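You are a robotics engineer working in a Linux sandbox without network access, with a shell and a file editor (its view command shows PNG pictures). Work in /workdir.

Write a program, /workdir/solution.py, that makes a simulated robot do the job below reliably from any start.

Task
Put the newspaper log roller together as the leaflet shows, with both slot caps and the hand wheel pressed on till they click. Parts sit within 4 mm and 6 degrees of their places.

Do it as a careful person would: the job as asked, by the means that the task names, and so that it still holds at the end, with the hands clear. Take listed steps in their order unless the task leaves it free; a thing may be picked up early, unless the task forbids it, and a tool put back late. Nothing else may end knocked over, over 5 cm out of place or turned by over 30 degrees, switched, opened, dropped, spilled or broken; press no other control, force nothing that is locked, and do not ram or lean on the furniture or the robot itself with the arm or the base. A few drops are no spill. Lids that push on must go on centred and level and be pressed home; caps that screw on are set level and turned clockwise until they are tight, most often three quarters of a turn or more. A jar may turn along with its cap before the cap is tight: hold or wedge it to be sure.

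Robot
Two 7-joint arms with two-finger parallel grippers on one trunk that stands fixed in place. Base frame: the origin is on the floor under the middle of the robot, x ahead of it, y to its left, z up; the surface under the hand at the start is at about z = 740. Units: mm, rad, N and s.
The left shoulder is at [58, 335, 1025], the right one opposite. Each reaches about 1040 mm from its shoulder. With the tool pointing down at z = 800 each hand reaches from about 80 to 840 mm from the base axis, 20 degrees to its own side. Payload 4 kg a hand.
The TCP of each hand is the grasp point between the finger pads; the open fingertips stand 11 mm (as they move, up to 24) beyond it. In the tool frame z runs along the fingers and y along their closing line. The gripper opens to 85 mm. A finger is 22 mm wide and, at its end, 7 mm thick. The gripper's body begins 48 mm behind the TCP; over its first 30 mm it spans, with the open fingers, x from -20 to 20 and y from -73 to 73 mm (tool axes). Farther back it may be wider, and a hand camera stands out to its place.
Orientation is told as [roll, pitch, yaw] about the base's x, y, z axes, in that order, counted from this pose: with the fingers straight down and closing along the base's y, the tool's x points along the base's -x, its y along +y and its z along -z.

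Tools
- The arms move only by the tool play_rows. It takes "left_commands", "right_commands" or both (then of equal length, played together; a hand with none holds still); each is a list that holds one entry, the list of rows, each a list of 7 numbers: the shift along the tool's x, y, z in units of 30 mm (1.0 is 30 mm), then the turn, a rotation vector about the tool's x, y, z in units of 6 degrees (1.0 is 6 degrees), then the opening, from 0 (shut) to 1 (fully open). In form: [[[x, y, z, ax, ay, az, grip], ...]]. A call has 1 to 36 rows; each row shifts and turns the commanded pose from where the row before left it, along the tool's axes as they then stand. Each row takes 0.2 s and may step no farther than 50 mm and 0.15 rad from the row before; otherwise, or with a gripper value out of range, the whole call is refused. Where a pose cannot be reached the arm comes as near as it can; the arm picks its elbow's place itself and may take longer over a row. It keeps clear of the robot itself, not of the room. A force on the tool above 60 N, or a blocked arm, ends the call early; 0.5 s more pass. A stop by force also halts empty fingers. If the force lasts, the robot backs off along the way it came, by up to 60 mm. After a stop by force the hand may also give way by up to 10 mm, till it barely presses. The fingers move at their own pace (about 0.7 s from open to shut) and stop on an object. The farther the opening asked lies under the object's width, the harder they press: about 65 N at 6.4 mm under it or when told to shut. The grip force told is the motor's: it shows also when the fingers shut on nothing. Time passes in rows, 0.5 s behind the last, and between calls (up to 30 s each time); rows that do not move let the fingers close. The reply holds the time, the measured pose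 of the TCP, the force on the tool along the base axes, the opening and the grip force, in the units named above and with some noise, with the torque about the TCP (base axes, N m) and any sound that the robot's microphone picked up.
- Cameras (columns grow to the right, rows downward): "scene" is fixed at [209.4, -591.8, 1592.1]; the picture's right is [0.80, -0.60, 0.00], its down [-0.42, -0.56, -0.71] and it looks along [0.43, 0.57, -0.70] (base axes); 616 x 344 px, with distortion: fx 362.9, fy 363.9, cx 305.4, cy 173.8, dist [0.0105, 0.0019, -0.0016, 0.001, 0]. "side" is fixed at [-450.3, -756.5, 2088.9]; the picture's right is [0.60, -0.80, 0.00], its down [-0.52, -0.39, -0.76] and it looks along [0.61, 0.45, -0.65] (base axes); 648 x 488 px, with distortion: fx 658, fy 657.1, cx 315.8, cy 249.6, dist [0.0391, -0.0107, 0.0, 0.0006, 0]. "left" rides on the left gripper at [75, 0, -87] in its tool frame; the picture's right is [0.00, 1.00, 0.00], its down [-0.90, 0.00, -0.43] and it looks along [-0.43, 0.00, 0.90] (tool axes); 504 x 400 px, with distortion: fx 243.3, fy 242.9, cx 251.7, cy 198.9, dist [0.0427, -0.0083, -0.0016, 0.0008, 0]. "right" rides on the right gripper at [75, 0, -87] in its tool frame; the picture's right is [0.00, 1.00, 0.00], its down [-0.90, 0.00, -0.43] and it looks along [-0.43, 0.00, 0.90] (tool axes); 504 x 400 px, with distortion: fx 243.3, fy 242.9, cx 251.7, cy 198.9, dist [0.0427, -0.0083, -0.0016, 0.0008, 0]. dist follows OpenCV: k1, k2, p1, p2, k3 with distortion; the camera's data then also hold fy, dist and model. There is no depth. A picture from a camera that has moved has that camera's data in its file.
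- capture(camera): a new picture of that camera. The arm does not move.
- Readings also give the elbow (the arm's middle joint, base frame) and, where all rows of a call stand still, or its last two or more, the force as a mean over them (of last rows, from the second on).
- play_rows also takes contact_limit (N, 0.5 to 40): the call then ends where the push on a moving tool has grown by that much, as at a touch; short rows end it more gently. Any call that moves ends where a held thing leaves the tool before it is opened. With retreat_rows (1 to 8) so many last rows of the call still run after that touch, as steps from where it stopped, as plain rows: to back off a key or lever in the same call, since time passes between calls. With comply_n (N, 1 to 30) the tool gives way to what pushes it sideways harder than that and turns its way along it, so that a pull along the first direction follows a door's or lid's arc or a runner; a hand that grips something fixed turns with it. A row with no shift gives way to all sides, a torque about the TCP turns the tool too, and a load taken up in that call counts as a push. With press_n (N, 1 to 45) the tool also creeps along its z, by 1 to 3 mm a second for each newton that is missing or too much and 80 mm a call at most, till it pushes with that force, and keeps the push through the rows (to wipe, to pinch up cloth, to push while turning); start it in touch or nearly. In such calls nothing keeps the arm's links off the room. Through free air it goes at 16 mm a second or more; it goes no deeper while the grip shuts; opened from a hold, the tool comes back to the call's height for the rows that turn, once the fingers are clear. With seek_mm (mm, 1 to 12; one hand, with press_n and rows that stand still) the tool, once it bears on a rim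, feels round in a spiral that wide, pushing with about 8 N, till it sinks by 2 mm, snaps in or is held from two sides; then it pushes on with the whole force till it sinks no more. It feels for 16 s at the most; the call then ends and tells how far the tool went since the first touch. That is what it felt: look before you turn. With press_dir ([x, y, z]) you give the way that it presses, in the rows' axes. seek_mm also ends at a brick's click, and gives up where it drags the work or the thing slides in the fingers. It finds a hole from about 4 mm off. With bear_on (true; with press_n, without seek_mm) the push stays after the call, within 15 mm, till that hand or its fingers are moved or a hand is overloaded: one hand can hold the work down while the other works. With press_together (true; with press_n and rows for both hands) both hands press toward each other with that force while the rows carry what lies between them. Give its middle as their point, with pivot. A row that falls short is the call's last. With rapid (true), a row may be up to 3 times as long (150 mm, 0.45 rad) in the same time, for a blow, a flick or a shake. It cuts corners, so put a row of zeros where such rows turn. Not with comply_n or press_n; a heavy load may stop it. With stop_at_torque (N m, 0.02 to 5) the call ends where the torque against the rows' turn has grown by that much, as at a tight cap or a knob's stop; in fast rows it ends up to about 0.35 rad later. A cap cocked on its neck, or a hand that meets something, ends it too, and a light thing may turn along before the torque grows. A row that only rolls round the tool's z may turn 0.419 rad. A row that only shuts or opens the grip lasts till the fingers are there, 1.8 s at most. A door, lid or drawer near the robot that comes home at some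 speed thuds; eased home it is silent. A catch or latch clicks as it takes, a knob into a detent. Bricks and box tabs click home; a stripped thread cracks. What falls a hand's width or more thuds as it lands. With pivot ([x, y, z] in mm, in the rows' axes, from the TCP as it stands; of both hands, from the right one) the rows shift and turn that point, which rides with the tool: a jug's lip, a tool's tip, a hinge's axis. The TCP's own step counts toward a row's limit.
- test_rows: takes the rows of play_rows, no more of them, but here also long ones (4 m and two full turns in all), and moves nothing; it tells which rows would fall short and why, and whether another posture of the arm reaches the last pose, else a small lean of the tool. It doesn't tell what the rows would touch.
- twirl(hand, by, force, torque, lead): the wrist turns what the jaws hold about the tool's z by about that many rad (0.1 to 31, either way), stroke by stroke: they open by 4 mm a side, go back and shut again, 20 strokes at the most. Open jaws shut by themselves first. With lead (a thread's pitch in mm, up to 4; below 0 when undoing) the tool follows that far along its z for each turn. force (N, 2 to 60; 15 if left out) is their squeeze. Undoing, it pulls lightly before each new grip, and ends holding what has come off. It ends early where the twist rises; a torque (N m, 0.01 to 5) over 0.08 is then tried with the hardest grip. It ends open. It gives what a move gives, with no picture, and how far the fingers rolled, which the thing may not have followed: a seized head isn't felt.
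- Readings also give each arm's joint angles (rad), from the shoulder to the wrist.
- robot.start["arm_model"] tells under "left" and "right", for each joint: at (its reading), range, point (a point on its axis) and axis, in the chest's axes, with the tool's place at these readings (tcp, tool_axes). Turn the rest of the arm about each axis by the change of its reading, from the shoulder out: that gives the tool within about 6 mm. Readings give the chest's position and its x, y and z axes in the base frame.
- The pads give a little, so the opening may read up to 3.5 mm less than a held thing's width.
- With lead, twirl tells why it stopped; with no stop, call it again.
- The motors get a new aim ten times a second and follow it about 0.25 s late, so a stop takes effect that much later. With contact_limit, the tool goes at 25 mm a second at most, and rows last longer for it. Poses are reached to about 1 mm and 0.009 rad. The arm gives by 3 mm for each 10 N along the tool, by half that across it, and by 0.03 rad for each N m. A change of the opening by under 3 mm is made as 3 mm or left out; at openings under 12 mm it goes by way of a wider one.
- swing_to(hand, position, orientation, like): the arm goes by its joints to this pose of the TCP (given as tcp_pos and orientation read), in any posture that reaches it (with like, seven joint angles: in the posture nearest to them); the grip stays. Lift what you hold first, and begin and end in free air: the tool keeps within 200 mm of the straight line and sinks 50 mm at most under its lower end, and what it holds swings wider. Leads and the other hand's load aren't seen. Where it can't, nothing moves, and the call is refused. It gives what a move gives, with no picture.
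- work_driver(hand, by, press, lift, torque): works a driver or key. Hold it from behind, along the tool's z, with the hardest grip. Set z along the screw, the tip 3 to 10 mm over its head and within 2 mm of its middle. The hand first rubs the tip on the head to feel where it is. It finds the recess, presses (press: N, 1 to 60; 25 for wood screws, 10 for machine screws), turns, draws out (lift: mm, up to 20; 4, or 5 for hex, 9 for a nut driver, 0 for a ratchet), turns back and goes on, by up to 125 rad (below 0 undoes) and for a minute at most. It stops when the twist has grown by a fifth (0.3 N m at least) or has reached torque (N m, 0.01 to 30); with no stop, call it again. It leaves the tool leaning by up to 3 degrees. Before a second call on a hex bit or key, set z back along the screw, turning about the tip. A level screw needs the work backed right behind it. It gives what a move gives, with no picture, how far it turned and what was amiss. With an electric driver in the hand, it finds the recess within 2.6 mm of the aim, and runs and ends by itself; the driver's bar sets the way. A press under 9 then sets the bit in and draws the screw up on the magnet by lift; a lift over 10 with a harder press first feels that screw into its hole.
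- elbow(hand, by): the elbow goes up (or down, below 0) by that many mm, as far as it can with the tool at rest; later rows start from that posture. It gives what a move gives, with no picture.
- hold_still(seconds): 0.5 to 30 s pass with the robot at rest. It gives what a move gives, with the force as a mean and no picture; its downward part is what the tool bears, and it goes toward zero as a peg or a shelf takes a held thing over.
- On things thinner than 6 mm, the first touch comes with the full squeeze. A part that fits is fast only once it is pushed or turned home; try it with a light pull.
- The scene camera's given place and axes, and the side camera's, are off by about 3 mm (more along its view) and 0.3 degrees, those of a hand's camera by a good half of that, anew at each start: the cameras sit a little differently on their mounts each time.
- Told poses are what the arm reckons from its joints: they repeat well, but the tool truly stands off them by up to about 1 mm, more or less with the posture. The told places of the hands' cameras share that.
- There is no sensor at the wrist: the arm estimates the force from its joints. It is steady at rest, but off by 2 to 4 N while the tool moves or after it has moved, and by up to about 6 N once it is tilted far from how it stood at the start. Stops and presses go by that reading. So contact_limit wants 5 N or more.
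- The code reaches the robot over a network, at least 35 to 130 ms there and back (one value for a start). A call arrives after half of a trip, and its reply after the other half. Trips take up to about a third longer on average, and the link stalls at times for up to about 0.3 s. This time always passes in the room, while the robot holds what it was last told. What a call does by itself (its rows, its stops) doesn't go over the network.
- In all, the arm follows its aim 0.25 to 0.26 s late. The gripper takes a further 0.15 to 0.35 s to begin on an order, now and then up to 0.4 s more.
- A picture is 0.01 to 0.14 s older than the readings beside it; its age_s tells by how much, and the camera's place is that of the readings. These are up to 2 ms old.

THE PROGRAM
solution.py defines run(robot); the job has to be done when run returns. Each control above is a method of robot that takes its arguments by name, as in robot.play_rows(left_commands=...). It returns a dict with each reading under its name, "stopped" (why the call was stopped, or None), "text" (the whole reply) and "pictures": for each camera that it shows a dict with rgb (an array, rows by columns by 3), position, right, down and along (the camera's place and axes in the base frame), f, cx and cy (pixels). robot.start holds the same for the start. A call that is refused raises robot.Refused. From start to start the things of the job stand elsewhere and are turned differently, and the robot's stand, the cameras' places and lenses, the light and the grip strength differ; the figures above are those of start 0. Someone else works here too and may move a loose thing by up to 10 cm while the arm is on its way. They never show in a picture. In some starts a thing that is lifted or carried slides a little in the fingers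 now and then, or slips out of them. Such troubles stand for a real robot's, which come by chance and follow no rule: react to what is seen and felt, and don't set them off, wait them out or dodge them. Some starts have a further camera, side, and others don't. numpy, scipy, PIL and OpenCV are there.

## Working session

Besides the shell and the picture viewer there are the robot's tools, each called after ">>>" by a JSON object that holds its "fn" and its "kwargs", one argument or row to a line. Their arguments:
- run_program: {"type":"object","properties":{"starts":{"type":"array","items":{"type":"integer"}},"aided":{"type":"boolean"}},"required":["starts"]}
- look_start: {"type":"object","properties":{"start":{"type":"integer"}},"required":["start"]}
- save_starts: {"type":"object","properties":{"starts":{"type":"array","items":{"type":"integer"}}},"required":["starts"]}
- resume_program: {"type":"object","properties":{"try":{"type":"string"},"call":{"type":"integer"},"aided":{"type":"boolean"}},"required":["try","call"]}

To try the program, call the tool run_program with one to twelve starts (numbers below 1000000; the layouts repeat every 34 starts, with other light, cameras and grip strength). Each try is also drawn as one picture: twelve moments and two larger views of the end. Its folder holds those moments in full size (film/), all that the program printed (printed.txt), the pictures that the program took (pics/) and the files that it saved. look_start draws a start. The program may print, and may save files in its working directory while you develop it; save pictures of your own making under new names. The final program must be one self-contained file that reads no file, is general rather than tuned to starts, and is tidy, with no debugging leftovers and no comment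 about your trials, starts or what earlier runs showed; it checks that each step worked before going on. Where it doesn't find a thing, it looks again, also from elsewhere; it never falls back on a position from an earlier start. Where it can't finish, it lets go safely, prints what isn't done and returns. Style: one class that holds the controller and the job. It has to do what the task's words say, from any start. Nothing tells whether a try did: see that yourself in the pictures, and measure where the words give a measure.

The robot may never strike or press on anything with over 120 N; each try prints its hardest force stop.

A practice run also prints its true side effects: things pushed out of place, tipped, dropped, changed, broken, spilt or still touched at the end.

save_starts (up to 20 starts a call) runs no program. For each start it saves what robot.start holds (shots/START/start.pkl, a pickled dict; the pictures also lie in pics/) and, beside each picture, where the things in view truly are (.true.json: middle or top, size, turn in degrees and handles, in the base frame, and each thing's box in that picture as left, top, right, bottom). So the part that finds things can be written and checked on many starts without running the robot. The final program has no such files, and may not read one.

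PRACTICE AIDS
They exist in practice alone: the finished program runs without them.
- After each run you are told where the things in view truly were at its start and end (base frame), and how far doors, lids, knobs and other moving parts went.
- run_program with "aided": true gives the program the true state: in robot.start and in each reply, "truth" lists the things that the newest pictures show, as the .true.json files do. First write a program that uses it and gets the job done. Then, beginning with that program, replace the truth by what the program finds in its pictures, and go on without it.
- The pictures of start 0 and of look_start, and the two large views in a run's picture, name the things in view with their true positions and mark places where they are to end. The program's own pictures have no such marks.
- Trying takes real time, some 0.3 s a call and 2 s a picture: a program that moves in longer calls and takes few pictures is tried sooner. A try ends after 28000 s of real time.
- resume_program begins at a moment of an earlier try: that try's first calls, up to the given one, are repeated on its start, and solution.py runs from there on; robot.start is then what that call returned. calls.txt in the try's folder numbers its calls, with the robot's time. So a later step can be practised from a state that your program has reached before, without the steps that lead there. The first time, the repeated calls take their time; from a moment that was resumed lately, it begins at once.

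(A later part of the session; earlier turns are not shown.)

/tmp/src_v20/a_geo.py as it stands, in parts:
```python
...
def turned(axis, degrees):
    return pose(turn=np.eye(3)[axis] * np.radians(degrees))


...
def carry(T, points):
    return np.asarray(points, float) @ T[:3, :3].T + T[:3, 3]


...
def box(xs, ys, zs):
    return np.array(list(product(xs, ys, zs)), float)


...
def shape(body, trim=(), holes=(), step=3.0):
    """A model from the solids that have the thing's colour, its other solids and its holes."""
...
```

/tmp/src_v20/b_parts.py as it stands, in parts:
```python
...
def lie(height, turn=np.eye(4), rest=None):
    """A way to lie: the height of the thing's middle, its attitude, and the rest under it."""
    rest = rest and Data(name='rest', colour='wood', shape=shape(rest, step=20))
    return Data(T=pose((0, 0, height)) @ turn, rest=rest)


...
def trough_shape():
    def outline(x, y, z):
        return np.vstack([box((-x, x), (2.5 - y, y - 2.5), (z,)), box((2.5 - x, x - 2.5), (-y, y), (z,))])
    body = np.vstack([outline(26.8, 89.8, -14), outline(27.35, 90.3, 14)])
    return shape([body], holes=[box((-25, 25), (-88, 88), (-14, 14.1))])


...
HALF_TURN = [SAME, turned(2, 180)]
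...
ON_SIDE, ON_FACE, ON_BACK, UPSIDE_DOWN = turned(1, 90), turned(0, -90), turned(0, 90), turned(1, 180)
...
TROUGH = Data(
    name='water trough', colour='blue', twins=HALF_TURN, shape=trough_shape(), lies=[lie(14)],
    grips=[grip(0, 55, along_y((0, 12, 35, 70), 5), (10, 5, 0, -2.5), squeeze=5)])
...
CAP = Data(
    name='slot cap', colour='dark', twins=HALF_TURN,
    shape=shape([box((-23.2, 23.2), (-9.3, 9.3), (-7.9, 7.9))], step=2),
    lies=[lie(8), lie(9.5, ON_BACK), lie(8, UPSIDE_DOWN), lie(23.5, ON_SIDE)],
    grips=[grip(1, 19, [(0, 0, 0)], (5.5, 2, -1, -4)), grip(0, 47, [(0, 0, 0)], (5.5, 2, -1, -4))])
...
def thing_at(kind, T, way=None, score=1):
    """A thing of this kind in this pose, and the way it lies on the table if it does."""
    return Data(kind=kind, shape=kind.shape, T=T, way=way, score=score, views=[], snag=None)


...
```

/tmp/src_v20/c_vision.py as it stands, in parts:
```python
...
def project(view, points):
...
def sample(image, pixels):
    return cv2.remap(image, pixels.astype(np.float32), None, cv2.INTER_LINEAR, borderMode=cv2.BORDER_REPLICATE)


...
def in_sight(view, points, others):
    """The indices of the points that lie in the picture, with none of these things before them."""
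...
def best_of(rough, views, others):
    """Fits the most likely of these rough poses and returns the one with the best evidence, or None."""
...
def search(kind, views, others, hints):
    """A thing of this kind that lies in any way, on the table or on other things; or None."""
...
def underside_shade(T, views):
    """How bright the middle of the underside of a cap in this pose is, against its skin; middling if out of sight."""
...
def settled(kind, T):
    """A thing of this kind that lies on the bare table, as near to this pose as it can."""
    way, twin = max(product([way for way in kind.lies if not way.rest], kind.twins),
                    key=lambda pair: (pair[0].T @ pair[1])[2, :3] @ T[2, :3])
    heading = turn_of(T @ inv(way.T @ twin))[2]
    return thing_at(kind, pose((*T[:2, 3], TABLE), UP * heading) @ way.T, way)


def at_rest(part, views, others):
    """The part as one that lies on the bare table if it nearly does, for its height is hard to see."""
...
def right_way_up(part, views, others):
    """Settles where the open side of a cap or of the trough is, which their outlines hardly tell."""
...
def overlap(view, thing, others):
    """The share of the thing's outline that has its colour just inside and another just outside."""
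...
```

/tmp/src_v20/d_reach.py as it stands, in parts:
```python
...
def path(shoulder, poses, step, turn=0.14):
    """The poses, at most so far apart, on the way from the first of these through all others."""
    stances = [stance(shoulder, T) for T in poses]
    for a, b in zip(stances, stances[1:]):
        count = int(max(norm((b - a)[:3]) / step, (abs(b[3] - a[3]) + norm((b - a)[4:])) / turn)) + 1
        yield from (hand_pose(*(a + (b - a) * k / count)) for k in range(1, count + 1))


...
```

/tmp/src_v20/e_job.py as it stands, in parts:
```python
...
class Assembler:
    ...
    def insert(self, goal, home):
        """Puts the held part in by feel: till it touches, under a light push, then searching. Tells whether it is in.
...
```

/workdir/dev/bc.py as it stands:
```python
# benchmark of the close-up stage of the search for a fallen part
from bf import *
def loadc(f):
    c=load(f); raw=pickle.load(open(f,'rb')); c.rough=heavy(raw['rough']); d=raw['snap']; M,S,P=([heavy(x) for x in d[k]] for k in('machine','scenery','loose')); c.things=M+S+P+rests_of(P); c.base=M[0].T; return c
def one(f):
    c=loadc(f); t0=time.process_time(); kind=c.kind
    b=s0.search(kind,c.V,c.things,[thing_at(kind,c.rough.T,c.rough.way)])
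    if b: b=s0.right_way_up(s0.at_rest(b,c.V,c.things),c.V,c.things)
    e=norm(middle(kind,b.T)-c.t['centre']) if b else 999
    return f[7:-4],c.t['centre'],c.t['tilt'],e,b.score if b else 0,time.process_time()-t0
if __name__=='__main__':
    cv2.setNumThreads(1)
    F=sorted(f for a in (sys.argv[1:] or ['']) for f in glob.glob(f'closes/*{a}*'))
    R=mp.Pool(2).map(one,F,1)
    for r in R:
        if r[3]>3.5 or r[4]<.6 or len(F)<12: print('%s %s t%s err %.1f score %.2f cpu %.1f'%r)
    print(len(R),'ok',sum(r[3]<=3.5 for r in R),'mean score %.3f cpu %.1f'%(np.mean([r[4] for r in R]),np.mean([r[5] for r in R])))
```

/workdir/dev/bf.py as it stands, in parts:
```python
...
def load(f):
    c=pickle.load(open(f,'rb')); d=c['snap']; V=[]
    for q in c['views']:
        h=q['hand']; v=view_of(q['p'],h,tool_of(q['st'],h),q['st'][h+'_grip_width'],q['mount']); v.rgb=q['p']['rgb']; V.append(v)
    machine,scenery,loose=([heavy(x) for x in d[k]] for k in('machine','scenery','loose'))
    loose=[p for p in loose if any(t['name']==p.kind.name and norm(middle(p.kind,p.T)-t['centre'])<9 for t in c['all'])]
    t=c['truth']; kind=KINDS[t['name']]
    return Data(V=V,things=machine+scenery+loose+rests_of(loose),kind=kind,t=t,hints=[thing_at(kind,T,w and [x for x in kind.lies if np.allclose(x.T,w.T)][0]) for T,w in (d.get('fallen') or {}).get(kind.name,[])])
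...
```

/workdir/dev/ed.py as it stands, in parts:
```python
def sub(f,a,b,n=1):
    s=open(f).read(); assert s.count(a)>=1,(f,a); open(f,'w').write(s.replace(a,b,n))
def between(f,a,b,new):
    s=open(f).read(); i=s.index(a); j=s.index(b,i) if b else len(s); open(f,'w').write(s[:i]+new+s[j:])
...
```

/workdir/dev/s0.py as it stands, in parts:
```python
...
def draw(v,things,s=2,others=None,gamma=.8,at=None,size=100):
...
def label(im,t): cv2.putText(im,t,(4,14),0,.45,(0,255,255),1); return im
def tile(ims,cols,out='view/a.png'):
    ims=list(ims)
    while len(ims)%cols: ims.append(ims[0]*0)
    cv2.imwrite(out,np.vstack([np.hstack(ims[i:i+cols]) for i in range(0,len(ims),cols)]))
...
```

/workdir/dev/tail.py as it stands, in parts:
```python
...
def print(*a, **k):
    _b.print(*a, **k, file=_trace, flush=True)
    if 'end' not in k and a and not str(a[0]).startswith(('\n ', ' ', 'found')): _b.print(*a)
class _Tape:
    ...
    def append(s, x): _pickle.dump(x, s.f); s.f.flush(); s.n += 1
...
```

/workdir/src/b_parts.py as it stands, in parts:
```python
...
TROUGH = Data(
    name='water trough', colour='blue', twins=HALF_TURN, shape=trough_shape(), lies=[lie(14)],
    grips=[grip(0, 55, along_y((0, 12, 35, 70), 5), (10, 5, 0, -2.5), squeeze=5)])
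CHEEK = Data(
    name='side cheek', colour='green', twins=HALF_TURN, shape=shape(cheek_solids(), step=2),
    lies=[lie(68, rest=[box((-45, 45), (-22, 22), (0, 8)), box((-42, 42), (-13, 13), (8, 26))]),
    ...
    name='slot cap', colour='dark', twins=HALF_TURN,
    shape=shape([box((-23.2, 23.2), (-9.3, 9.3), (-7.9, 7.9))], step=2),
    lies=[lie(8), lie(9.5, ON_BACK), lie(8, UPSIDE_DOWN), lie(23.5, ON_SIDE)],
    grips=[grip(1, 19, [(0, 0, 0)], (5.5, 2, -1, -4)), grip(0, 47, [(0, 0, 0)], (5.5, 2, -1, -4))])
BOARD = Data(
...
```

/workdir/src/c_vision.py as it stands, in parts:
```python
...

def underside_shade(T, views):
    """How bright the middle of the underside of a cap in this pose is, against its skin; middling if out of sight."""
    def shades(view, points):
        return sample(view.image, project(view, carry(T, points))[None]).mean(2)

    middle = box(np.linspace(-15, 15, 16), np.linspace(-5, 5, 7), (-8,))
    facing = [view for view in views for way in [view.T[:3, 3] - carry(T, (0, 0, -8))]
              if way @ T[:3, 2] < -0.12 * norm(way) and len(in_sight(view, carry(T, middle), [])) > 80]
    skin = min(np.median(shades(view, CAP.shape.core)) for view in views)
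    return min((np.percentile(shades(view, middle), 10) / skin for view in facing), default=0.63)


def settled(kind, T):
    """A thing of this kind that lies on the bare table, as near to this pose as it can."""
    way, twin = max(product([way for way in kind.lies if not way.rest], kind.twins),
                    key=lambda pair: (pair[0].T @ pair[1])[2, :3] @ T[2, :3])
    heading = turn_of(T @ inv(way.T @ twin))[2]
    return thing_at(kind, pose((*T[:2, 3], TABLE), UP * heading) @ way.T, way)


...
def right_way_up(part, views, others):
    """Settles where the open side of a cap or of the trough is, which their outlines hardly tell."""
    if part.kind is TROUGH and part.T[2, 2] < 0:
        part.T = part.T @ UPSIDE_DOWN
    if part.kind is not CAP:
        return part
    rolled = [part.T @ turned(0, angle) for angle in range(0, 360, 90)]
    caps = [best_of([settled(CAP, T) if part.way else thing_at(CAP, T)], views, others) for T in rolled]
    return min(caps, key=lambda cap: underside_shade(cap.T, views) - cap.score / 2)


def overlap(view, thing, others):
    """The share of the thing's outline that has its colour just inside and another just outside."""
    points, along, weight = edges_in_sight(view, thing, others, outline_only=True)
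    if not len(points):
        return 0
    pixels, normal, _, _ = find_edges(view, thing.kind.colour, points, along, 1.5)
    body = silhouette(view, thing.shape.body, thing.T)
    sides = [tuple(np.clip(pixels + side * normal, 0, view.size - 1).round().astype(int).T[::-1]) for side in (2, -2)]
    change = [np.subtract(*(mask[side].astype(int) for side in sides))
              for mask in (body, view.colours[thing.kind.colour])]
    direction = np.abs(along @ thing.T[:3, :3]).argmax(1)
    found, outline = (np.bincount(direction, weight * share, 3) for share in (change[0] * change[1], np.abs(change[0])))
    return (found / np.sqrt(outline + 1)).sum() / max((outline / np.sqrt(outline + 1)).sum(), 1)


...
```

```bash
cd /workdir && cat dev/bf.py | head -40; ls closes | grep trough | tr '\n' ' '; cat dev/tail.py
```

```text
# benchmark of the first stage of the search for a missing part
from s0 import *
import s0,multiprocessing as mp
def load(f):
    c=pickle.load(open(f,'rb')); d=c['snap']; V=[]
    for q in c['views']:
        h=q['hand']; v=view_of(q['p'],h,tool_of(q['st'],h),q['st'][h+'_grip_width'],q['mount']); v.rgb=q['p']['rgb']; V.append(v)
    machine,scenery,loose=([heavy(x) for x in d[k]] for k in('machine','scenery','loose'))
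    loose=[p for p in loose if any(t['name']==p.kind.name and norm(middle(p.kind,p.T)-t['centre'])<9 for t in c['all'])]
    t=c['truth']; kind=KINDS[t['name']]
    return Data(V=V,things=machine+scenery+loose+rests_of(loose),kind=kind,t=t,hints=[thing_at(kind,T,w and [x for x in kind.lies if np.allclose(x.T,w.T)][0]) for T,w in (d.get('fallen') or {}).get(kind.name,[])])
def one(f):
    c=load(f); t0=time.process_time(); kind=c.kind
    if hasattr(s0,'search'): b=s0.search(kind,c.V,c.things,c.hints)
    else:
        b=find(kind,c.V,c.things,c.hints,kind.lies); b=b if b and b.score>.6 else better(b,hunt(kind,c.V,c.things))
    e=norm(middle(kind,b.T)-c.t['centre']) if b else 999
    return f[6:-4],c.t['centre'],c.t['tilt'],e,b.score if b else 0,time.process_time()-t0
if __name__=='__main__':
    cv2.setNumThreads(1)
    F=sorted(f for a in (sys.argv[1:] or ['']) for f in glob.glob(f'cases/*{a}*'))
    R=mp.Pool(2).map(one,F,1)
    for r in R:
        if r[3]>5 or r[4]<.42 or len(F)<12: print('%s %s t%s err %.0f score %.2f cpu %.1f'%r)
    print(len(R),'ok',sum(r[3]<=8 for r in R),'cpu %.1f'%np.mean([r[5] for r in R]))
023_start28_63_trough.pkl 025_start19_63_trough.pkl 025_start21_117_trough.pkl 025_start21_64_trough.pkl 025_start22_63_trough.pkl 025_start3_111_trough.pkl 025_start3_65_trough.pkl 026_start49_62_trough.pkl 027_start39_62_trough.pkl 027_start40_64_trough.pkl 027_start42_65_trough.pkl 027_start45_64_trough.pkl 028_start54_62_trough.pkl 035_start145_64_trough.pkl 036_start158_89_trough.pkl 043_start181_63_trough.pkl 043_start185_61_trough.pkl 044_start190_109_trough.pkl 044_start190_64_trough.pkl 044_start194_62_trough.pkl 049_start213_64_trough.pkl 050_start216_61_trough.pkl 053_start241_66_trough.pkl 053_start243_63_trough.pkl 054_start250_62_trough.pkl 055_start257_64_trough.pkl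 055_start263_66_trough.pkl 056_start265_71_trough.pkl 056_start266_70_trough.pkl 056_start267_102_trough.pkl 056_start270_112_trough.pkl 056_start270_62_trough.pkl 056_start271_69_trough.pkl 

# ---- development recorder (not part of the final program)
import pickle as _pickle, time as _time, builtins as _b
_trace = open('trace.txt', 'w')
def print(*a, **k):
    _b.print(*a, **k, file=_trace, flush=True)
    if 'end' not in k and a and not str(a[0]).startswith(('\n ', ' ', 'found')): _b.print(*a)
class _Tape:
    def __init__(s, name): s.f, s.n = open(name, 'wb'), 0
    def append(s, x): _pickle.dump(x, s.f); s.f.flush(); s.n += 1
    def __len__(s): return s.n
class _Recorder:
    def __init__(s, robot):
        s._r = robot; s.start = robot.start; s.Refused = robot.Refused; s.log = _Tape('log.pkl'); s.log.append(('start', {}, robot.start))
    def __getattr__(s, name):
        def call(**kw):
            r = getattr(s._r, name)(**kw); s.log.append((name, kw, r)); return r
        return call

_snaps = _Tape('snap.pkl')
_look = Assembler.look
def _light(t):
    if t is None: return None
    d = dict(T=getattr(t, 'T', None))
    if t.kind.name != 'rest': d.update(kind=t.kind.name, way=None if getattr(t, 'way', None) is None else [w is t.way for w in t.kind.lies].index(True))
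    else: d.update(rest=[k.name for k in (CHEEK, SPINDLE, ROLLER, WHEEL) if k.lies[0].rest is t.kind][0])
    if hasattr(t, 'gripped'): d.update(gripped=t.gripped, in_hand=t.in_hand, hold=[g is t.hold for g in t.kind.grips].index(True))
    return d
def _hooked(self, *a, **k):
    import sys
    v = _look(self, *a, **k)
    _snaps.append(dict(call=len(self.robot.log) - 1, by=sys._getframe(1 + (sys._getframe(1).f_code.co_name == 'look_from')).f_code.co_name, hand=self.hand, mounts=dict(self.mounts), held=_light(self.held),
                       machine=[_light(t) for t in self.machine], scenery=[_light(t) for t in self.scenery], loose=[_light(t) for t in self.loose], fallen={k: [(T, None) for T, w in v] for k, v in self.fallen.items()}))
    return v
Assembler.look = _hooked
_travel = Assembler.travel
def _dropping(self, target):
    # practice only: lets a share of the loads fall on the way
    if not (self.held and _DROP) or getattr(self.held, 'tested', 0): return _travel(self, target)
    self.held.tested = 1
    if not hasattr(self, '_rng'): self._rng = np.random.default_rng(int(abs(self.robot.start['left_tcp_pos'][0] * 1000 + self.robot.start['right_tcp_pos'][1] * 10)) + _SEED); self._dropped = {}
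    n = len(self.machine)
    if self._dropped.get(n) or self._rng.random() > _DROP.get(self.held.kind.name.split()[1], 0): return _travel(self, target)
    self._dropped[n] = 1; play = self.play; width = self.held.hold.width
    def broken(changes, **k):
        at = int(self._rng.uniform(_DROP.get('late', 0), _DROP.get('early', 1)) * len(changes)); start = max(0, at - 8)
        if start: play(changes[:start])
        rows = [[*(T[:3, 3] / 30).tolist(), *(turn_of(T) / np.radians(6)).tolist(), (self.openings[self.hand] if i < at - 1 else width + 14) / OPEN] for i, T in list(enumerate(changes))[start:at + 5]]
        self.state = self.robot.play_rows(**{f'{self.hand}_commands': [rows]})
        print(' DROPPED', self.held.kind.name, at, len(changes), self.tool()[:3, 3].round()); return 'dropped'
    self.play = broken
    try: _travel(self, target)
    finally: del self.play
Assembler.travel = _dropping
_insert = Assembler.insert
def _hovering(self, goal, home):
    # practice only: lets a share of the loads fall just before they go in
    if not hasattr(self, '_rng2'): self._rng2 = np.random.default_rng(int(abs(self.robot.start['left_tcp_pos'][0] * 1000)) + _SEED); self._hover = {}
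    n, rng = len(self.machine), self._rng2
    if not goal.lie and not self._hover.get(n) and rng.random() < _DROP.get('h' + goal.kind.name.split()[1], 0):
        self.move(shifted(self.aims[self.hand], np.r_[rng.normal(0, 2.5, 2), rng.uniform(0, 20)]) @ turned(2, rng.normal(0, 2)), step=10)
        self.jaws(self.held.hold.width + 8); print(' DROPPED', goal.kind.name, 'hover'); self._hover[n] = 1; self.check_load()
    if goal.kind is BOARD and not goal.lie and not self._hover.get(n) and rng.random() < _DROP.get('pin', 0):
        s = rng.choice([-1, 1]); P = goal.T @ pose((0, s * 70, 0)); ang = -s * rng.choice([rng.uniform(1, 4), rng.uniform(4, 20), -rng.uniform(1, 4)])
        T = P @ turned(2, ang) @ inv(P) @ home
        self.move(shifted(T, UP * 22), step=5, contact_limit=8); self.move(shifted(T, UP * 12), step=3, contact_limit=8)
        self.jaws(self.held.hold.width + 8); print(' DROPPED on pin', s, round(ang, 1)); self._hover[n] = 1; self.check_load()
    if not goal.lie: self._hover[n] = 1
    return _insert(self, goal, home)
Assembler.insert = _hovering
if 'askew' in _DROP:
    # practice only: leaves the trough on its rim
    _ins2, _acc = Assembler.insert, Assembler.accept
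    def _askew(self, goal, home):
        if goal.kind is not TROUGH or goal.lie: return _ins2(self, goal, home)
        rng = np.random.default_rng(int(abs(self.robot.start['left_tcp_pos'][0] * 1000)) + _SEED)
        if rng.random() > _DROP['askew']: return _ins2(self, goal, home)
        off = pose((rng.choice([-1, 1]) * rng.uniform(3.5, 7), rng.normal(0, 1), 0)) @ turned(2, rng.normal(0, 1.5)); print('\n   ASKEW', off[:3, 3].round(1), np.degrees(turn_of(off)).round(1))
        T = goal.T @ off @ inv(goal.T) @ home
        self.move(shifted(T, UP * 12), shifted(T, UP * 5.5), step=3); self._askew = 1; return True
    def _accept(self, part, goal, yaw):
        if goal.kind is TROUGH and getattr(self, '_askew', 0):
            self.machine, self.loose = self.machine + [thing_at(goal.kind, goal.T)], [t for t in self.loose if t is not part]; return True
        return _acc(self, part, goal, yaw)
    Assembler.insert, Assembler.accept = _askew, _accept
if 'nopress' in _DROP:
    _press = Assembler.press
    Assembler.press = lambda self, *a: None if self.held else _press(self, *a)
_run = run
def run(robot):
    global _rec
    _rec = rec = _Recorder(robot); t0 = _time.process_time()
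    try: _run(rec)
    finally:
        import resource; print('cpu', round(_time.process_time() - t0, 1), 'calls', len(rec.log), 'pictures', len(_snaps), 'MB', resource.getrusage(0).ru_maxrss // 1024)
```

```bash
cd /workdir/dev && export OMP_NUM_THREADS=1 OPENBLAS_NUM_THREADS=1 && cat s0.py | head -60; cd .. && cat > dev/t10.py <<'EOF'
# fallen troughs: pose found from the close views (cached), for the study of the open side
from bc import *
def one(f):
    c=loadc(f); kind=c.kind
    b=s0.search(kind,c.V,c.things,[thing_at(kind,c.rough.T,c.rough.way)])
    if not b: return f,c.t,None
    p=s0.at_rest(b,c.V,c.things)
    return f,c.t,(p.T,bool(p.way),p.score)
if __name__=='__main__':
    cv2.setNumThreads(1)
    R=mp.Pool(2).map(one,sorted(glob.glob('closes/*trough*')),1); pickle.dump(R,open('/tmp/t10.pkl','wb'))
    for f,t,o in R: print(f[7:-11].ljust(18),t['centre'],t['tilt'],o and (round(np.degrees(np.arccos(np.clip(o[0][2,2],-1,1)))),o[1],round(o[2],2)))
EOF
time python3 dev/t10.py
```

```text
# snapshots of a run, as objects
import sys,time,glob; sys.path.insert(0,'dev')
from logs import *
exec(''.join(open(f'src/{n}.py').read() for n in ('a_geo','b_parts','c_vision','d_reach','e_job')))
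np.set_printoptions(suppress=True,precision=1,linewidth=200)
KINDS={k.name:k for k in (TROUGH,CHEEK,WHEEL,ROLLER,SPINDLE,BOARD,CAP,BASE,LEAFLET)}
def tool_of(st,h):
    T=pose(st[h+'_tcp_pos']); T[:3,:3]=Rotation.from_euler('xyz',st[h+'_orientation']).as_matrix(); return T@DOWN
def heavy(d):
    if d is None: return None
    if 'rest' in d: return thing_at(KINDS[d['rest']].lies[0].rest,d['T'])
    k=KINDS[d['kind']]
    if 'gripped' in d: return Data(kind=k,shape=k.shape,hold=k.grips[d['hold']],gripped=d['gripped'],in_hand=d['in_hand'])
    return thing_at(k,d['T'],None if d['way'] is None else k.lies[d['way']])
def snaps(run,keep=lambda d:True):
    L=log(run)
    for n,d in enumerate(tape(run+'/snap.pkl')):
        d['n']=n
        if not keep(d): continue
        h=d['hand']; r=L[d['call']][2]; st=next(x[2] for x in L[d['call']::-1] if 't' in x[2]); p=r['pictures'][h]
        v=view_of(p,h,tool_of(st,h),st[h+'_grip_width'],d['mounts'][h]); v.rgb=p['rgb']
        yield Data(run=run,n=n,call=d['call'],by=d['by'],hand=h,view=v,tool=v.gripper.T,st=st,truth=r.get('truth') or [],held=heavy(d['held']),mounts=d['mounts'],fallen=d.get('fallen'),**{k:[heavy(x) for x in d[k]] for k in('machine','scenery','loose')})
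def middle(kind,T): return carry(T,(0,-14,0) if kind is SPINDLE else (0,0,0))
def true_of(s,kind,T):
    c=[t for t in s.truth if t['name']==kind.name]
    return min(c,key=lambda t:norm(t['centre']-middle(kind,T))) if c else None
def true_base(s): 
    p=s.machine[0].T[:3,3]; return np.array([round((p[0]-640)/50)*50+640,round(p[1]/50)*50,740.])
def draw(v,things,s=2,others=None,gamma=.8,at=None,size=100):
    im=cv2.resize(v.rgb[...,::-1],None,fx=s,fy=s,interpolation=cv2.INTER_CUBIC); im=(255*(im/255)**gamma).astype(np.uint8)
    for t in things:
        P,_,_=edges_in_sight(v,t,things if others is None else others)
        if len(P):
            for u in project(v,P): cv2.circle(im,tuple(np.round(((u+.5)*s-.5)*16).astype(int)),12,(0,0,255),-1,cv2.LINE_AA,4)
    if at is not None:
        x,y=(project(v,np.array([at],float))[0]*s).astype(int); r=size*s; im=np.pad(im,((r,r),(r,r),(0,0)))[max(y,0):max(y,0)+2*r,max(x,0):max(x,0)+2*r]
        im=np.pad(im,((0,2*r-im.shape[0]),(0,2*r-im.shape[1]),(0,0)))
    return np.ascontiguousarray(im)
def label(im,t): cv2.putText(im,t,(4,14),0,.45,(0,255,255),1); return im
def tile(ims,cols,out='view/a.png'):
    ims=list(ims)
    while len(ims)%cols: ims.append(ims[0]*0)
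    cv2.imwrite(out,np.vstack([np.hstack(ims[i:i+cols]) for i in range(0,len(ims),cols)]))
def recalibrated(run,keep):
    """snapshots with the present calibration code applied"""
    S=list(snaps(run,lambda d:d['n']<10 or keep(d))); vs=[s.view for s in S[:10]]; old=S[-1].machine[0].T; base=thing_at(BASE,old,BASE.lies[0])
    fit([(v,base) for v in vs],[lying(base)],[],10); M=calibrate(vs,base)
    for s in S[10:]:
        s.view.T=s.view.T@inv(s.mounts[s.hand])@M[s.hand]; s.mounts=M
        for t,st in zip(s.machine,[Data(T=SAME)]+STEPS): t.T=base.T@st.T
    return S[10:]
023_start28_63     [543.0, -98.0, 754.0] 0 (0, True, np.float64(0.88))
025_start19_63     [591.0, 181.0, 754.0] 0 (0, True, np.float64(0.62))
025_start21_117    [641.0, -4.0, 778.0] 0 (1, False, np.float64(0.69))
025_start21_64     [644.0, -4.0, 778.0] 0 (178, False, np.float64(0.7))
025_start22_63     [664.0, 192.0, 754.0] 0 (178, False, np.float64(0.7))
025_start3_111     [457.0, 52.0, 754.0] 0 (0, True, np.float64(0.85))
025_start3_65      [457.0, 67.0, 754.0] 0 (0, True, np.float64(0.82))
026_start49_62     [861.0, 394.0, 754.0] 0 (0, True, np.float64(0.63))
027_start39_62     [803.0, 101.0, 754.0] 0 (0, True, np.float64(0.83))
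027_start40_64     [679.0, 198.0, 754.0] 0 (0, True, np.float64(0.83))
027_start42_65     [453.0, 252.0, 754.0] 0 (0, True, np.float64(0.86))
027_start45_64     [597.0, 260.0, 754.0] 0 (0, True, np.float64(0.75))
028_start54_62     [421.0, 115.0, 754.0] 0 (0, True, np.float64(0.74))
035_start145_64    [627.0, -100.0, 776.0] 8 (172, False, np.float64(0.76))
036_start158_89    [638.0, 9.0, 778.0] 0 (178, False, np.float64(0.69))
043_start181_63    [604.0, 231.0, 754.0] 0 (0, True, np.float64(0.74))
043_start185_61    [860.0, 395.0, 754.0] 0 (0, True, np.float64(0.8))
044_start190_109   [625.0, 58.0, 778.0] 0 (179, False, np.float64(0.69))
044_start190_64    [449.0, 52.0, 754.0] 0 (0, True, np.float64(0.78))
044_start194_62    [650.0, 2.0, 777.0] 8 (174, False, np.float64(0.65))
049_start213_64    [473.0, -97.0, 754.0] 0 (0, True, np.float64(0.83))
050_start216_61    [760.0, 105.0, 754.0] 0 (0, True, np.float64(0.79))
053_start241_66    [450.0, 60.0, 754.0] 0 (0, True, np.float64(0.83))
053_start243_63    [827.0, 112.0, 754.0] 0 (0, True, np.float64(0.84))
054_start250_62    [766.0, 102.0, 754.0] 0 (0, True, np.float64(0.78))
055_start257_64    [687.0, 33.0, 786.0] 5 (171, False, np.float64(0.7))
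055_start263_66    [446.0, -114.0, 754.0] 180 (0, True, np.float64(0.73))
056_start265_71    [687.0, 101.0, 775.0] 6 (174, False, np.float64(0.77))
056_start266_70    [690.0, -100.0, 772.0] 0 (180, False, np.float64(0.76))
056_start267_102   [640.0, 1.0, 772.0] 0 (178, False, np.float64(0.67))
056_start270_112   [639.0, 0.0, 772.0] 0 (180, False, np.float64(0.72))
056_start270_62    [638.0, 1.0, 775.0] 6 (6, False, np.float64(0.69))
056_start271_69    [640.0, 0.0, 772.0] 0 (178, False, np.float64(0.73))
real	0m37.332s
user	1m12.454s
sys	0m0.638s
```

```bash
cd /workdir && export OMP_NUM_THREADS=1 OPENBLAS_NUM_THREADS=1 && cat > dev/t11.py <<'EOF'
from bc import *
R={f:(t,o) for f,t,o in pickle.load(open('/tmp/t10.pkl','rb'))}
ims=[]
for a in sys.argv[1:]:
    f=glob.glob(f'closes/{a}*trough*')[0]; c=loadc(f); T=R[f][1][0]
    for v in c.V: ims.append(label(draw(v,[],1,at=T[:3,3],size=150),a))
tile(ims,4)
EOF
python3 dev/t11.py 055_start263 053_start241 025_start19 056_start267
```

```text
(no output)
```

View /workdir/view/a.png

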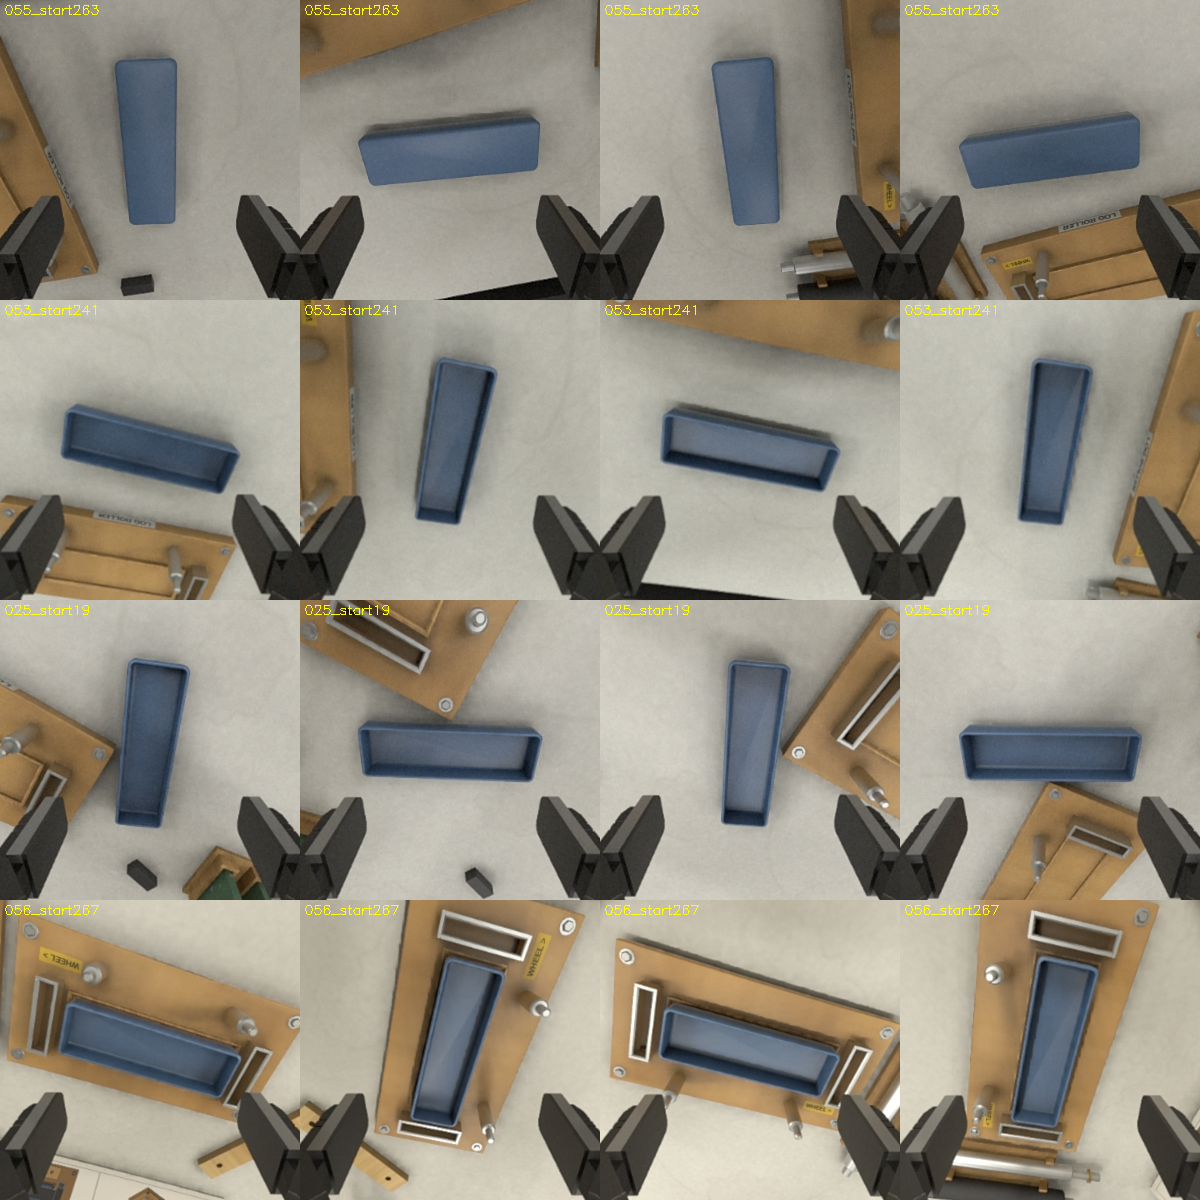

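```bash
cd /workdir && export OMP_NUM_THREADS=1 OPENBLAS_NUM_THREADS=1 && cat > dev/t12.py <<'EOF'
from bc import *
R={f:(t,o) for f,t,o in pickle.load(open('/tmp/t10.pkl','rb'))}
def shade(T,views,mouth,kind):
    def shades(view, points):
        return sample(view.image, project(view, carry(T, points))[None]).mean(2)
    c=mouth.mean(0); out=[]
    for view in views:
        way=view.T[:3,3]-carry(T,c)
        if way@T[:3,2]*np.sign(c[2])>0.12*norm(way) and len(in_sight(view,carry(T,mouth),[]))>80:
            s=shades(view,mouth); out.append((np.percentile(s,10)/min(np.median(shades(v,kind.shape.core)) for v in views),np.percentile(s,10)/np.median(s)))
    return np.array(out)
for f,(t,o) in R.items():
    c=loadc(f); T=o[0]
    if T[2,2]<0: T=T@UPSIDE_DOWN
    s=shade(T,c.V,box(np.linspace(-22,22,7),np.linspace(-84,84,16),(14,)),TROUGH)
    print(f[7:-11].ljust(18),t['tilt'],'%.2f %.2f'%tuple(s.min(0)),np.round(s.T,2).tolist())
EOF
python3 dev/t12.py
```

```text
023_start28_63     0 0.41 0.26 [[0.47999998927116394, 0.4099999964237213, 0.550000011920929, 0.5799999833106995], [0.4099999964237213, 0.25999999046325684, 0.4000000059604645, 0.6299999952316284]]
025_start19_63     0 0.63 0.44 [[0.699999988079071, 0.6299999952316284, 0.6299999952316284, 0.7699999809265137], [0.6899999976158142, 0.5199999809265137, 0.4399999976158142, 0.699999988079071]]
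025_start21_117    0 0.36 0.30 [[0.5600000023841858, 0.36000001430511475, 0.47999998927116394, 0.6499999761581421], [0.5400000214576721, 0.30000001192092896, 0.41999998688697815, 0.7200000286102295]]
025_start21_64     0 0.38 0.29 [[0.6200000047683716, 0.3799999952316284, 0.5099999904632568, 0.6600000262260437], [0.5699999928474426, 0.28999999165534973, 0.41999998688697815, 0.6899999976158142]]
025_start22_63     0 0.55 0.39 [[0.6399999856948853, 0.5899999737739563, 0.550000011920929, 0.6399999856948853], [0.6600000262260437, 0.46000000834465027, 0.38999998569488525, 0.6100000143051147]]
025_start3_111     0 0.54 0.33 [[0.6200000047683716, 0.6399999856948853, 0.5400000214576721, 0.5799999833106995], [0.6600000262260437, 0.5, 0.33000001311302185, 0.4399999976158142]]
025_start3_65      0 0.49 0.35 [[0.6100000143051147, 0.6100000143051147, 0.49000000953674316, 0.5600000023841858], [0.6499999761581421, 0.4699999988079071, 0.3499999940395355, 0.47999998927116394]]
026_start49_62     0 0.36 0.37 [[0.6200000047683716, 0.5199999809265137, 0.36000001430511475, 0.6499999761581421], [0.6700000166893005, 0.5699999928474426, 0.3700000047683716, 0.6800000071525574]]
027_start39_62     0 0.44 0.34 [[0.699999988079071, 0.47999998927116394, 0.4399999976158142, 0.6899999976158142], [0.699999988079071, 0.47999998927116394, 0.3400000035762787, 0.6700000166893005]]
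027_start40_64     0 0.52 0.39 [[0.6800000071525574, 0.6000000238418579, 0.5199999809265137, 0.6700000166893005], [0.7300000190734863, 0.5, 0.38999998569488525, 0.6499999761581421]]
027_start42_65     0 0.63 0.40 [[0.6899999976158142, 0.6399999856948853, 0.6299999952316284, 0.6800000071525574], [0.7300000190734863, 0.5199999809265137, 0.4000000059604645, 0.6200000047683716]]
027_start45_64     0 0.59 0.42 [[0.6200000047683716, 0.5899999737739563, 0.6100000143051147, 0.7400000095367432], [0.6499999761581421, 0.44999998807907104, 0.41999998688697815, 0.7099999785423279]]
028_start54_62     0 0.53 0.44 [[0.6800000071525574, 0.5299999713897705, 0.6499999761581421, 0.7300000190734863], [0.699999988079071, 0.4399999976158142, 0.44999998807907104, 0.6100000143051147]]
035_start145_64    8 0.36 0.34 [[0.5099999904632568, 0.36000001430511475, 0.4699999988079071, 0.6499999761581421], [0.5, 0.3400000035762787, 0.46000000834465027, 0.6700000166893005]]
036_start158_89    0 0.33 0.28 [[0.6299999952316284, 0.4399999976158142, 0.33000001311302185, 0.5299999713897705], [0.6800000071525574, 0.3700000047683716, 0.2800000011920929, 0.4699999988079071]]
043_start181_63    0 0.55 0.39 [[0.550000011920929, 0.6100000143051147, 0.5600000023841858, 0.6499999761581421], [0.5600000023841858, 0.46000000834465027, 0.38999998569488525, 0.6299999952316284]]
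043_start185_61    0 0.44 0.42 [[0.6800000071525574, 0.5299999713897705, 0.4399999976158142, 0.6700000166893005], [0.7200000286102295, 0.5400000214576721, 0.41999998688697815, 0.6600000262260437]]
044_start190_109   0 0.38 0.35 [[0.6600000262260437, 0.5, 0.3799999952316284, 0.5400000214576721], [0.699999988079071, 0.41999998688697815, 0.3499999940395355, 0.49000000953674316]]
044_start190_64    0 0.48 0.30 [[0.6600000262260437, 0.6200000047683716, 0.47999998927116394, 0.5699999928474426], [0.699999988079071, 0.47999998927116394, 0.30000001192092896, 0.4300000071525574]]
044_start194_62    8 0.36 0.41 [[0.5400000214576721, 0.5299999713897705, 0.36000001430511475, 0.41999998688697815], [0.5600000023841858, 0.5199999809265137, 0.46000000834465027, 0.4099999964237213]]
049_start213_64    0 0.39 0.31 [[0.6800000071525574, 0.38999998569488525, 0.5299999713897705, 0.6399999856948853], [0.6399999856948853, 0.3100000023841858, 0.5, 0.6800000071525574]]
050_start216_61    0 0.36 0.31 [[0.6200000047683716, 0.4699999988079071, 0.36000001430511475, 0.6399999856948853], [0.6800000071525574, 0.4099999964237213, 0.3100000023841858, 0.6299999952316284]]
053_start241_66    0 0.43 0.31 [[0.6499999761581421, 0.5799999833106995, 0.4300000071525574, 0.6000000238418579], [0.6600000262260437, 0.46000000834465027, 0.3100000023841858, 0.5099999904632568]]
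053_start243_63    0 0.39 0.42 [[0.699999988079071, 0.38999998569488525, 0.47999998927116394, 0.699999988079071], [0.7400000095367432, 0.41999998688697815, 0.4300000071525574, 0.6600000262260437]]
054_start250_62    0 0.32 0.32 [[0.699999988079071, 0.5, 0.3199999928474426, 0.5], [0.699999988079071, 0.44999998807907104, 0.3199999928474426, 0.44999998807907104]]
055_start257_64    5 0.33 0.40 [[0.6000000238418579, 0.5, 0.33000001311302185, 0.41999998688697815], [0.6700000166893005, 0.4399999976158142, 0.4000000059604645, 0.44999998807907104]]
055_start263_66    180 0.90 0.88 [[1.1100000143051147, 1.2200000286102295, 1.0399999618530273, 0.8999999761581421], [0.8799999952316284, 0.9100000262260437, 0.8999999761581421, 0.8999999761581421]]
056_start265_71    6 0.35 0.36 [[0.7200000286102295, 0.47999998927116394, 0.3499999940395355, 0.49000000953674316], [0.7300000190734863, 0.4399999976158142, 0.36000001430511475, 0.4699999988079071]]
056_start266_70    0 0.32 0.28 [[0.4399999976158142, 0.3199999928474426, 0.4399999976158142, 0.6299999952316284], [0.46000000834465027, 0.2800000011920929, 0.38999998569488525, 0.7200000286102295]]
056_start267_102   0 0.35 0.33 [[0.6100000143051147, 0.4699999988079071, 0.3499999940395355, 0.44999998807907104], [0.6399999856948853, 0.3799999952316284, 0.33000001311302185, 0.4000000059604645]]
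056_start270_112   0 0.37 0.38 [[0.6800000071525574, 0.47999998927116394, 0.3700000047683716, 0.4099999964237213], [0.7200000286102295, 0.4300000071525574, 0.38999998569488525, 0.3799999952316284]]
056_start270_62    6 0.34 0.34 [[0.6899999976158142, 0.47999998927116394, 0.3400000035762787, 0.49000000953674316], [0.7300000190734863, 0.49000000953674316, 0.3400000035762787, 0.46000000834465027]]
056_start271_69    0 0.35 0.35 [[0.6200000047683716, 0.3799999952316284, 0.3499999940395355, 0.38999998569488525], [0.6700000166893005, 0.3499999940395355, 0.36000001430511475, 0.3700000047683716]]
```

```bash
cd /workdir && export OMP_NUM_THREADS=1 OPENBLAS_NUM_THREADS=1 && cp -r src /tmp/src_v20b && cat dev/ed.py && cat dev/mkexp.py dev/exp.py && sed -n 1,40p src/a_geo.py && cat > dev/c4.py <<'EOF'
# fallen caps: the unified shade measure against the present one
from bc import *
R=pickle.load(open('/tmp/c3.pkl','rb'))
def shade(T,views):
    def shades(view, points):
        return sample(view.image, project(view, carry(T, points))[None]).mean(2)
    middle = box(np.linspace(-15, 15, 16), np.linspace(-5, 5, 7), (-8,))
    facing = [view for view in views for way in [view.T[:3, 3] - carry(T, (0, 0, -8))]
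              if way @ T[:3, 2] < -0.12 * norm(way) and len(in_sight(view, carry(T, middle), [])) > 80]
    skin = min(np.median(shades(view, CAP.shape.core)) for view in views)
    return min((np.percentile(s:=shades(view, middle), 10) / max(skin,np.median(s)) for view in facing), default=0.63)
diff=0
for f,t,o in R:
    if o is None: continue
    c=loadc(f); new=[shade(q[3],c.V) for q in o]
    a=int(np.argmin([q[1]-q[2]/2 for q in o])); b=int(np.argmin([n-q[2]/2 for n,q in zip(new,o)]))
    def margin(v): v=sorted(v); return v[1]-v[0]
    m0,m1=margin([q[1]-q[2]/2 for q in o]),margin([n-q[2]/2 for n,q in zip(new,o)])
    if a!=b or abs(m0-m1)>.02: print(f[7:-8],t['tilt'],o[a][0],o[b][0],'margins %.2f %.2f'%(m0,m1))
print(len(R))
EOF
ls -la /tmp/c3.pkl && python3 dev/c4.py
```

```text
def sub(f,a,b,n=1):
    s=open(f).read(); assert s.count(a)>=1,(f,a); open(f,'w').write(s.replace(a,b,n))
def between(f,a,b,new):
    s=open(f).read(); i=s.index(a); j=s.index(b,i) if b else len(s); open(f,'w').write(s[:i]+new+s[j:])
A,B,C,D,J=[f'/workdir/src/{n}.py' for n in('a_geo','b_parts','c_vision','d_reach','e_job')]
import sys; sys.path.insert(0,'/workdir/dev')
from s0 import *
import pickle, base64
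r,call=sys.argv[1],int(sys.argv[2])
import logs
d=None
f=open(r+'/snap.pkl','rb'); S=[]
while True:
    try: S.append(pickle.load(f))
    except EOFError: break
d=next(x for x in S if x['call']>call and x['by']=='survey'); h=[x for x in S if x['call']<=call+1][-1]['hand']
open('/tmp/exp1.py','w').write(f'''
import pickle as _p, base64 as _64
_D=_p.loads(_64.b64decode({base64.b64encode(pickle.dumps(d))!r}))
def _thing(t):
    K={{k.name:k for k in (BASE,LEAFLET,TROUGH,CHEEK,SPINDLE,ROLLER,CAP,BOARD,WHEEL)}}
    if 'rest' in t: return thing_at(K[t['rest']].lies[0].rest,t['T'])
    return thing_at(K[t['kind']],t['T'],None if t['way'] is None else K[t['kind']].lies[t['way']])
def _stock(self):
    self.machine,self.scenery,self.loose=([_thing(t) for t in _D[k]] for k in ('machine','scenery','loose'))
    self.mounts,self.fallen,self.hand=_D['mounts'],_D['fallen'],{h!r}
    self._skip=len(self.machine)-1
Assembler.take_stock=_stock
_fit=Assembler.fit_part
def _fit2(self,goal):
    if self._skip: self._skip-=1; return
    _fit(self,goal)
Assembler.fit_part=_fit2
_DROP={{}}; _SEED=0
''')
print(h,d['call'],[(t.get('kind'),t['T'][:3,3].round()) for t in d['loose']])
import sys,glob
s=''.join(open(f).read() for f in sorted(glob.glob('/workdir/src/*.py')))
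open('/workdir/solution.py','w').write(s+'\n'+open(sys.argv[1]).read()+open('/workdir/dev/tail.py').read())
"""Puts the newspaper log roller together as its leaflet shows.

Every thing is a few convex solids. The hand cameras find it by its colour and
outline and measure it by its edges. A grasp is chosen that suits both the
place where a part lies and the place where it belongs; over that place the
part is measured again in the fingers, and then it is lowered by feel.
Units are mm, rad and N; a pose is a 4 x 4 matrix in the robot's base frame.
"""
from contextlib import suppress
from functools import lru_cache
from itertools import cycle, product
from types import SimpleNamespace as Data

import cv2
import numpy as np
from numpy.linalg import inv, norm
from scipy.spatial import ConvexHull
from scipy.spatial.transform import Rotation

TABLE = 740.0
TABLE_AREA = ((250, 1000), (-720, 720))
UP = np.array([0.0, 0.0, 1.0])
HANDS = ('left', 'right')


# Poses and solids

def pose(shift=(0, 0, 0), turn=(0, 0, 0)):
    """The pose with this origin and this rotation vector."""
    T = np.eye(4)
    T[:3, :3] = cv2.Rodrigues(np.array(turn, float))[0]
    T[:3, 3] = shift
    return T


def turned(axis, degrees):
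    return pose(turn=np.eye(3)[axis] * np.radians(degrees))


def shifted(T, shift):
-rw-r--r-- 1 agent agent 49838 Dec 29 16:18 /tmp/c3.pkl
025_start21_443 0 0 0 margins 0.34 0.28
025_start21_519 0 0 0 margins 0.34 0.31
027_start39_306 27 0 0 margins 0.11 0.01
027_start42_356 0 0 0 margins 0.33 0.30
033_start124_196 0 0 0 margins 0.33 0.31
036_start154_354 0 0 0 margins 0.32 0.29
48
```

```bash
cd /workdir && export OMP_NUM_THREADS=1 OPENBLAS_NUM_THREADS=1 && cat > /tmp/e1.py <<'EOF'
import sys; sys.path.insert(0,'/workdir/dev')
from ed import *
sub(B,"""    name='water trough', colour='blue', twins=HALF_TURN, shape=trough_shape(), lies=[lie(14)],
""","""    name='water trough', colour='blue', twins=HALF_TURN, shape=trough_shape(),
    mouth=box(np.linspace(-22, 22, 7), np.linspace(-84, 84, 16), (14,)),
    lies=[lie(14), lie(14, UPSIDE_DOWN), lie(90, ON_BACK)],
""")
sub(B,"""    shape=shape([box((-23.2, 23.2), (-9.3, 9.3), (-7.9, 7.9))], step=2),
""","""    shape=shape([box((-23.2, 23.2), (-9.3, 9.3), (-7.9, 7.9))], step=2),
    mouth=box(np.linspace(-15, 15, 16), np.linspace(-5, 5, 7), (-8,)),
""")
between(C,"def underside_shade(","def settled(",'''def mouth_shade(part, views):
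    """How bright it is where a hollow part in this pose has its open side; middling if that side is out of sight.

    The inside of a cap is compared with its skin, the inner walls of the trough with its floor.
    """
    def shade(view, points, percentile=50):
        return np.percentile(sample(view.image, project(view, carry(part.T, points))[None]).mean(2), percentile)

    mouth, middle = part.kind.mouth, carry(part.T, part.kind.mouth.mean(0))
    outward = (middle - part.T[:3, 3]) / norm(mouth.mean(0))
    facing = [view for view in views for way in [view.T[:3, 3] - middle]
              if way @ outward > 0.12 * norm(way) and len(in_sight(view, carry(part.T, mouth), [])) > 80]
    skin = min(shade(view, part.shape.core) for view in views)
    return min((shade(view, mouth, 10) / (skin if part.kind is CAP else shade(view, mouth)) for view in facing),
               default=0.63)


''')
between(C,"    if part.kind is TROUGH and part.T[2, 2] < 0:","def overlap(",'''    kind = part.kind
    if kind not in (CAP, TROUGH):
        return part
    rolled = [part.T @ turned(0, angle) for angle in range(0, 360, 90 if kind is CAP else 180)]
    options = [best_of([settled(kind, T) if part.way else thing_at(kind, T)], views, others) for T in rolled]
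    return min(options, key=lambda option: mouth_shade(option, views) - option.score / 2)


''')
EOF
python3 /tmp/e1.py && cat > dev/t13.py <<'EOF'
from bc import *
def one(f):
    c=loadc(f); kind=c.kind
    b=s0.search(kind,c.V,c.things,[thing_at(kind,c.rough.T,c.rough.way)])
    b=s0.right_way_up(s0.at_rest(b,c.V,c.things),c.V,c.things)
    return f[7:-4],c.t['tilt'],round(np.degrees(np.arccos(np.clip(b.T[2,2],-1,1)))),bool(b.way),norm(b.T[:3,3]-c.t['centre']),b.score,s0.mouth_shade(b,c.V)
if __name__=='__main__':
    cv2.setNumThreads(1)
    R=mp.Pool(2).map(one,sorted(glob.glob(f'closes/*{sys.argv[1]}*')),1)
    for r in R:
        if abs(r[1]-r[2])>5 or r[4]>2.5 or r[1]>20: print('%s true %s found %s %s err %.1f score %.2f shade %.2f'%r)
    print(len(R))
EOF
time python3 dev/t13.py trough; python3 dev/t13.py cap
```

```text
025_start21_117_trough true 0 found 2 False err 4.1 score 0.67 shade 0.31
025_start21_64_trough true 0 found 3 False err 4.7 score 0.67 shade 0.28
036_start158_89_trough true 0 found 3 False err 5.8 score 0.64 shade 0.28
044_start194_62_trough true 8 found 9 False err 2.6 score 0.63 shade 0.39
055_start263_66_trough true 180 found 180 True err 0.5 score 0.64 shade 0.63
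056_start271_69_trough true 0 found 1 False err 2.6 score 0.75 shade 0.35
33
024_start22_318_cap true 90 found 90 True err 0.9 score 0.72 shade 0.21
024_start22_432_cap true 90 found 90 True err 1.1 score 0.58 shade 0.22
024_start22_477_cap true 90 found 0 True err 1.7 score 0.69 shade 0.63
025_start19_258_cap true 90 found 90 True err 1.3 score 0.73 shade 0.19
025_start22_292_cap true 90 found 90 True err 1.0 score 0.52 shade 0.20
025_start22_368_cap true 90 found 90 True err 1.7 score 0.53 shade 0.10
025_start3_371_cap true 90 found 90 True err 0.9 score 0.71 shade 0.07
027_start39_306_cap true 27 found 0 True err 10.4 score 0.65 shade 0.63
033_start130_263_cap true 90 found 90 True err 1.4 score 0.54 shade 0.12
033_start130_313_cap true 90 found 90 True err 1.2 score 0.54 shade 0.11
036_start151_276_cap true 90 found 90 True err 0.8 score 0.44 shade 0.11
036_start151_348_cap true 0 found 2 False err 2.7 score 0.55 shade 0.63
036_start153_400_cap true 90 found 90 True err 1.4 score 0.64 shade 0.14
036_start153_488_cap true 90 found 90 True err 1.2 score 0.61 shade 0.06
036_start156_265_cap true 180 found 180 True err 0.5 score 0.80 shade 0.37
036_start157_532_cap true 180 found 180 True err 1.4 score 0.50 shade 0.18
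040_start167_190_cap true 90 found 90 True err 1.0 score 0.66 shade 0.04
040_start167_232_cap true 90 found 90 True err 0.8 score 0.70 shade 0.06
053_start237_320_cap true 90 found 91 False err 0.5 score 0.74 shade 0.15
055_start254_423_cap true 180 found 180 True err 0.5 score 0.69 shade 0.33
055_start257_397_cap true 0 found 92 False err 1.0 score 0.67 shade 0.54
055_start257_525_cap true 90 found 90 True err 0.8 score 0.80 shade 0.07
055_start257_660_cap true 157 found 156 False err 0.7 score 0.67 shade 0.15
055_start259_234_cap true 180 found 180 True err 1.5 score 0.72 shade 0.25
055_start261_378_cap true 180 found 176 False err 0.8 score 0.48 shade 0.26
055_start261_482_cap true 90 found 90 True err 1.0 score 0.81 shade 0.17
055_start261_530_cap true 134 found 134 False err 0.7 score 0.72 shade 0.23
055_start262_294_cap true 90 found 90 True err 1.2 score 0.72 shade 0.10
056_start264_262_cap true 90 found 88 False err 0.9 score 0.61 shade 0.33
056_start264_311_cap true 180 found 177 False err 1.5 score 0.54 shade 0.31
056_start264_357_cap true 180 found 175 False err 1.7 score 0.54 shade 0.38
056_start268_240_cap true 90 found 90 True err 1.6 score 0.76 shade 0.27
72
real	0m46.032s
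user	1m27.217s
sys	0m0.694s
```

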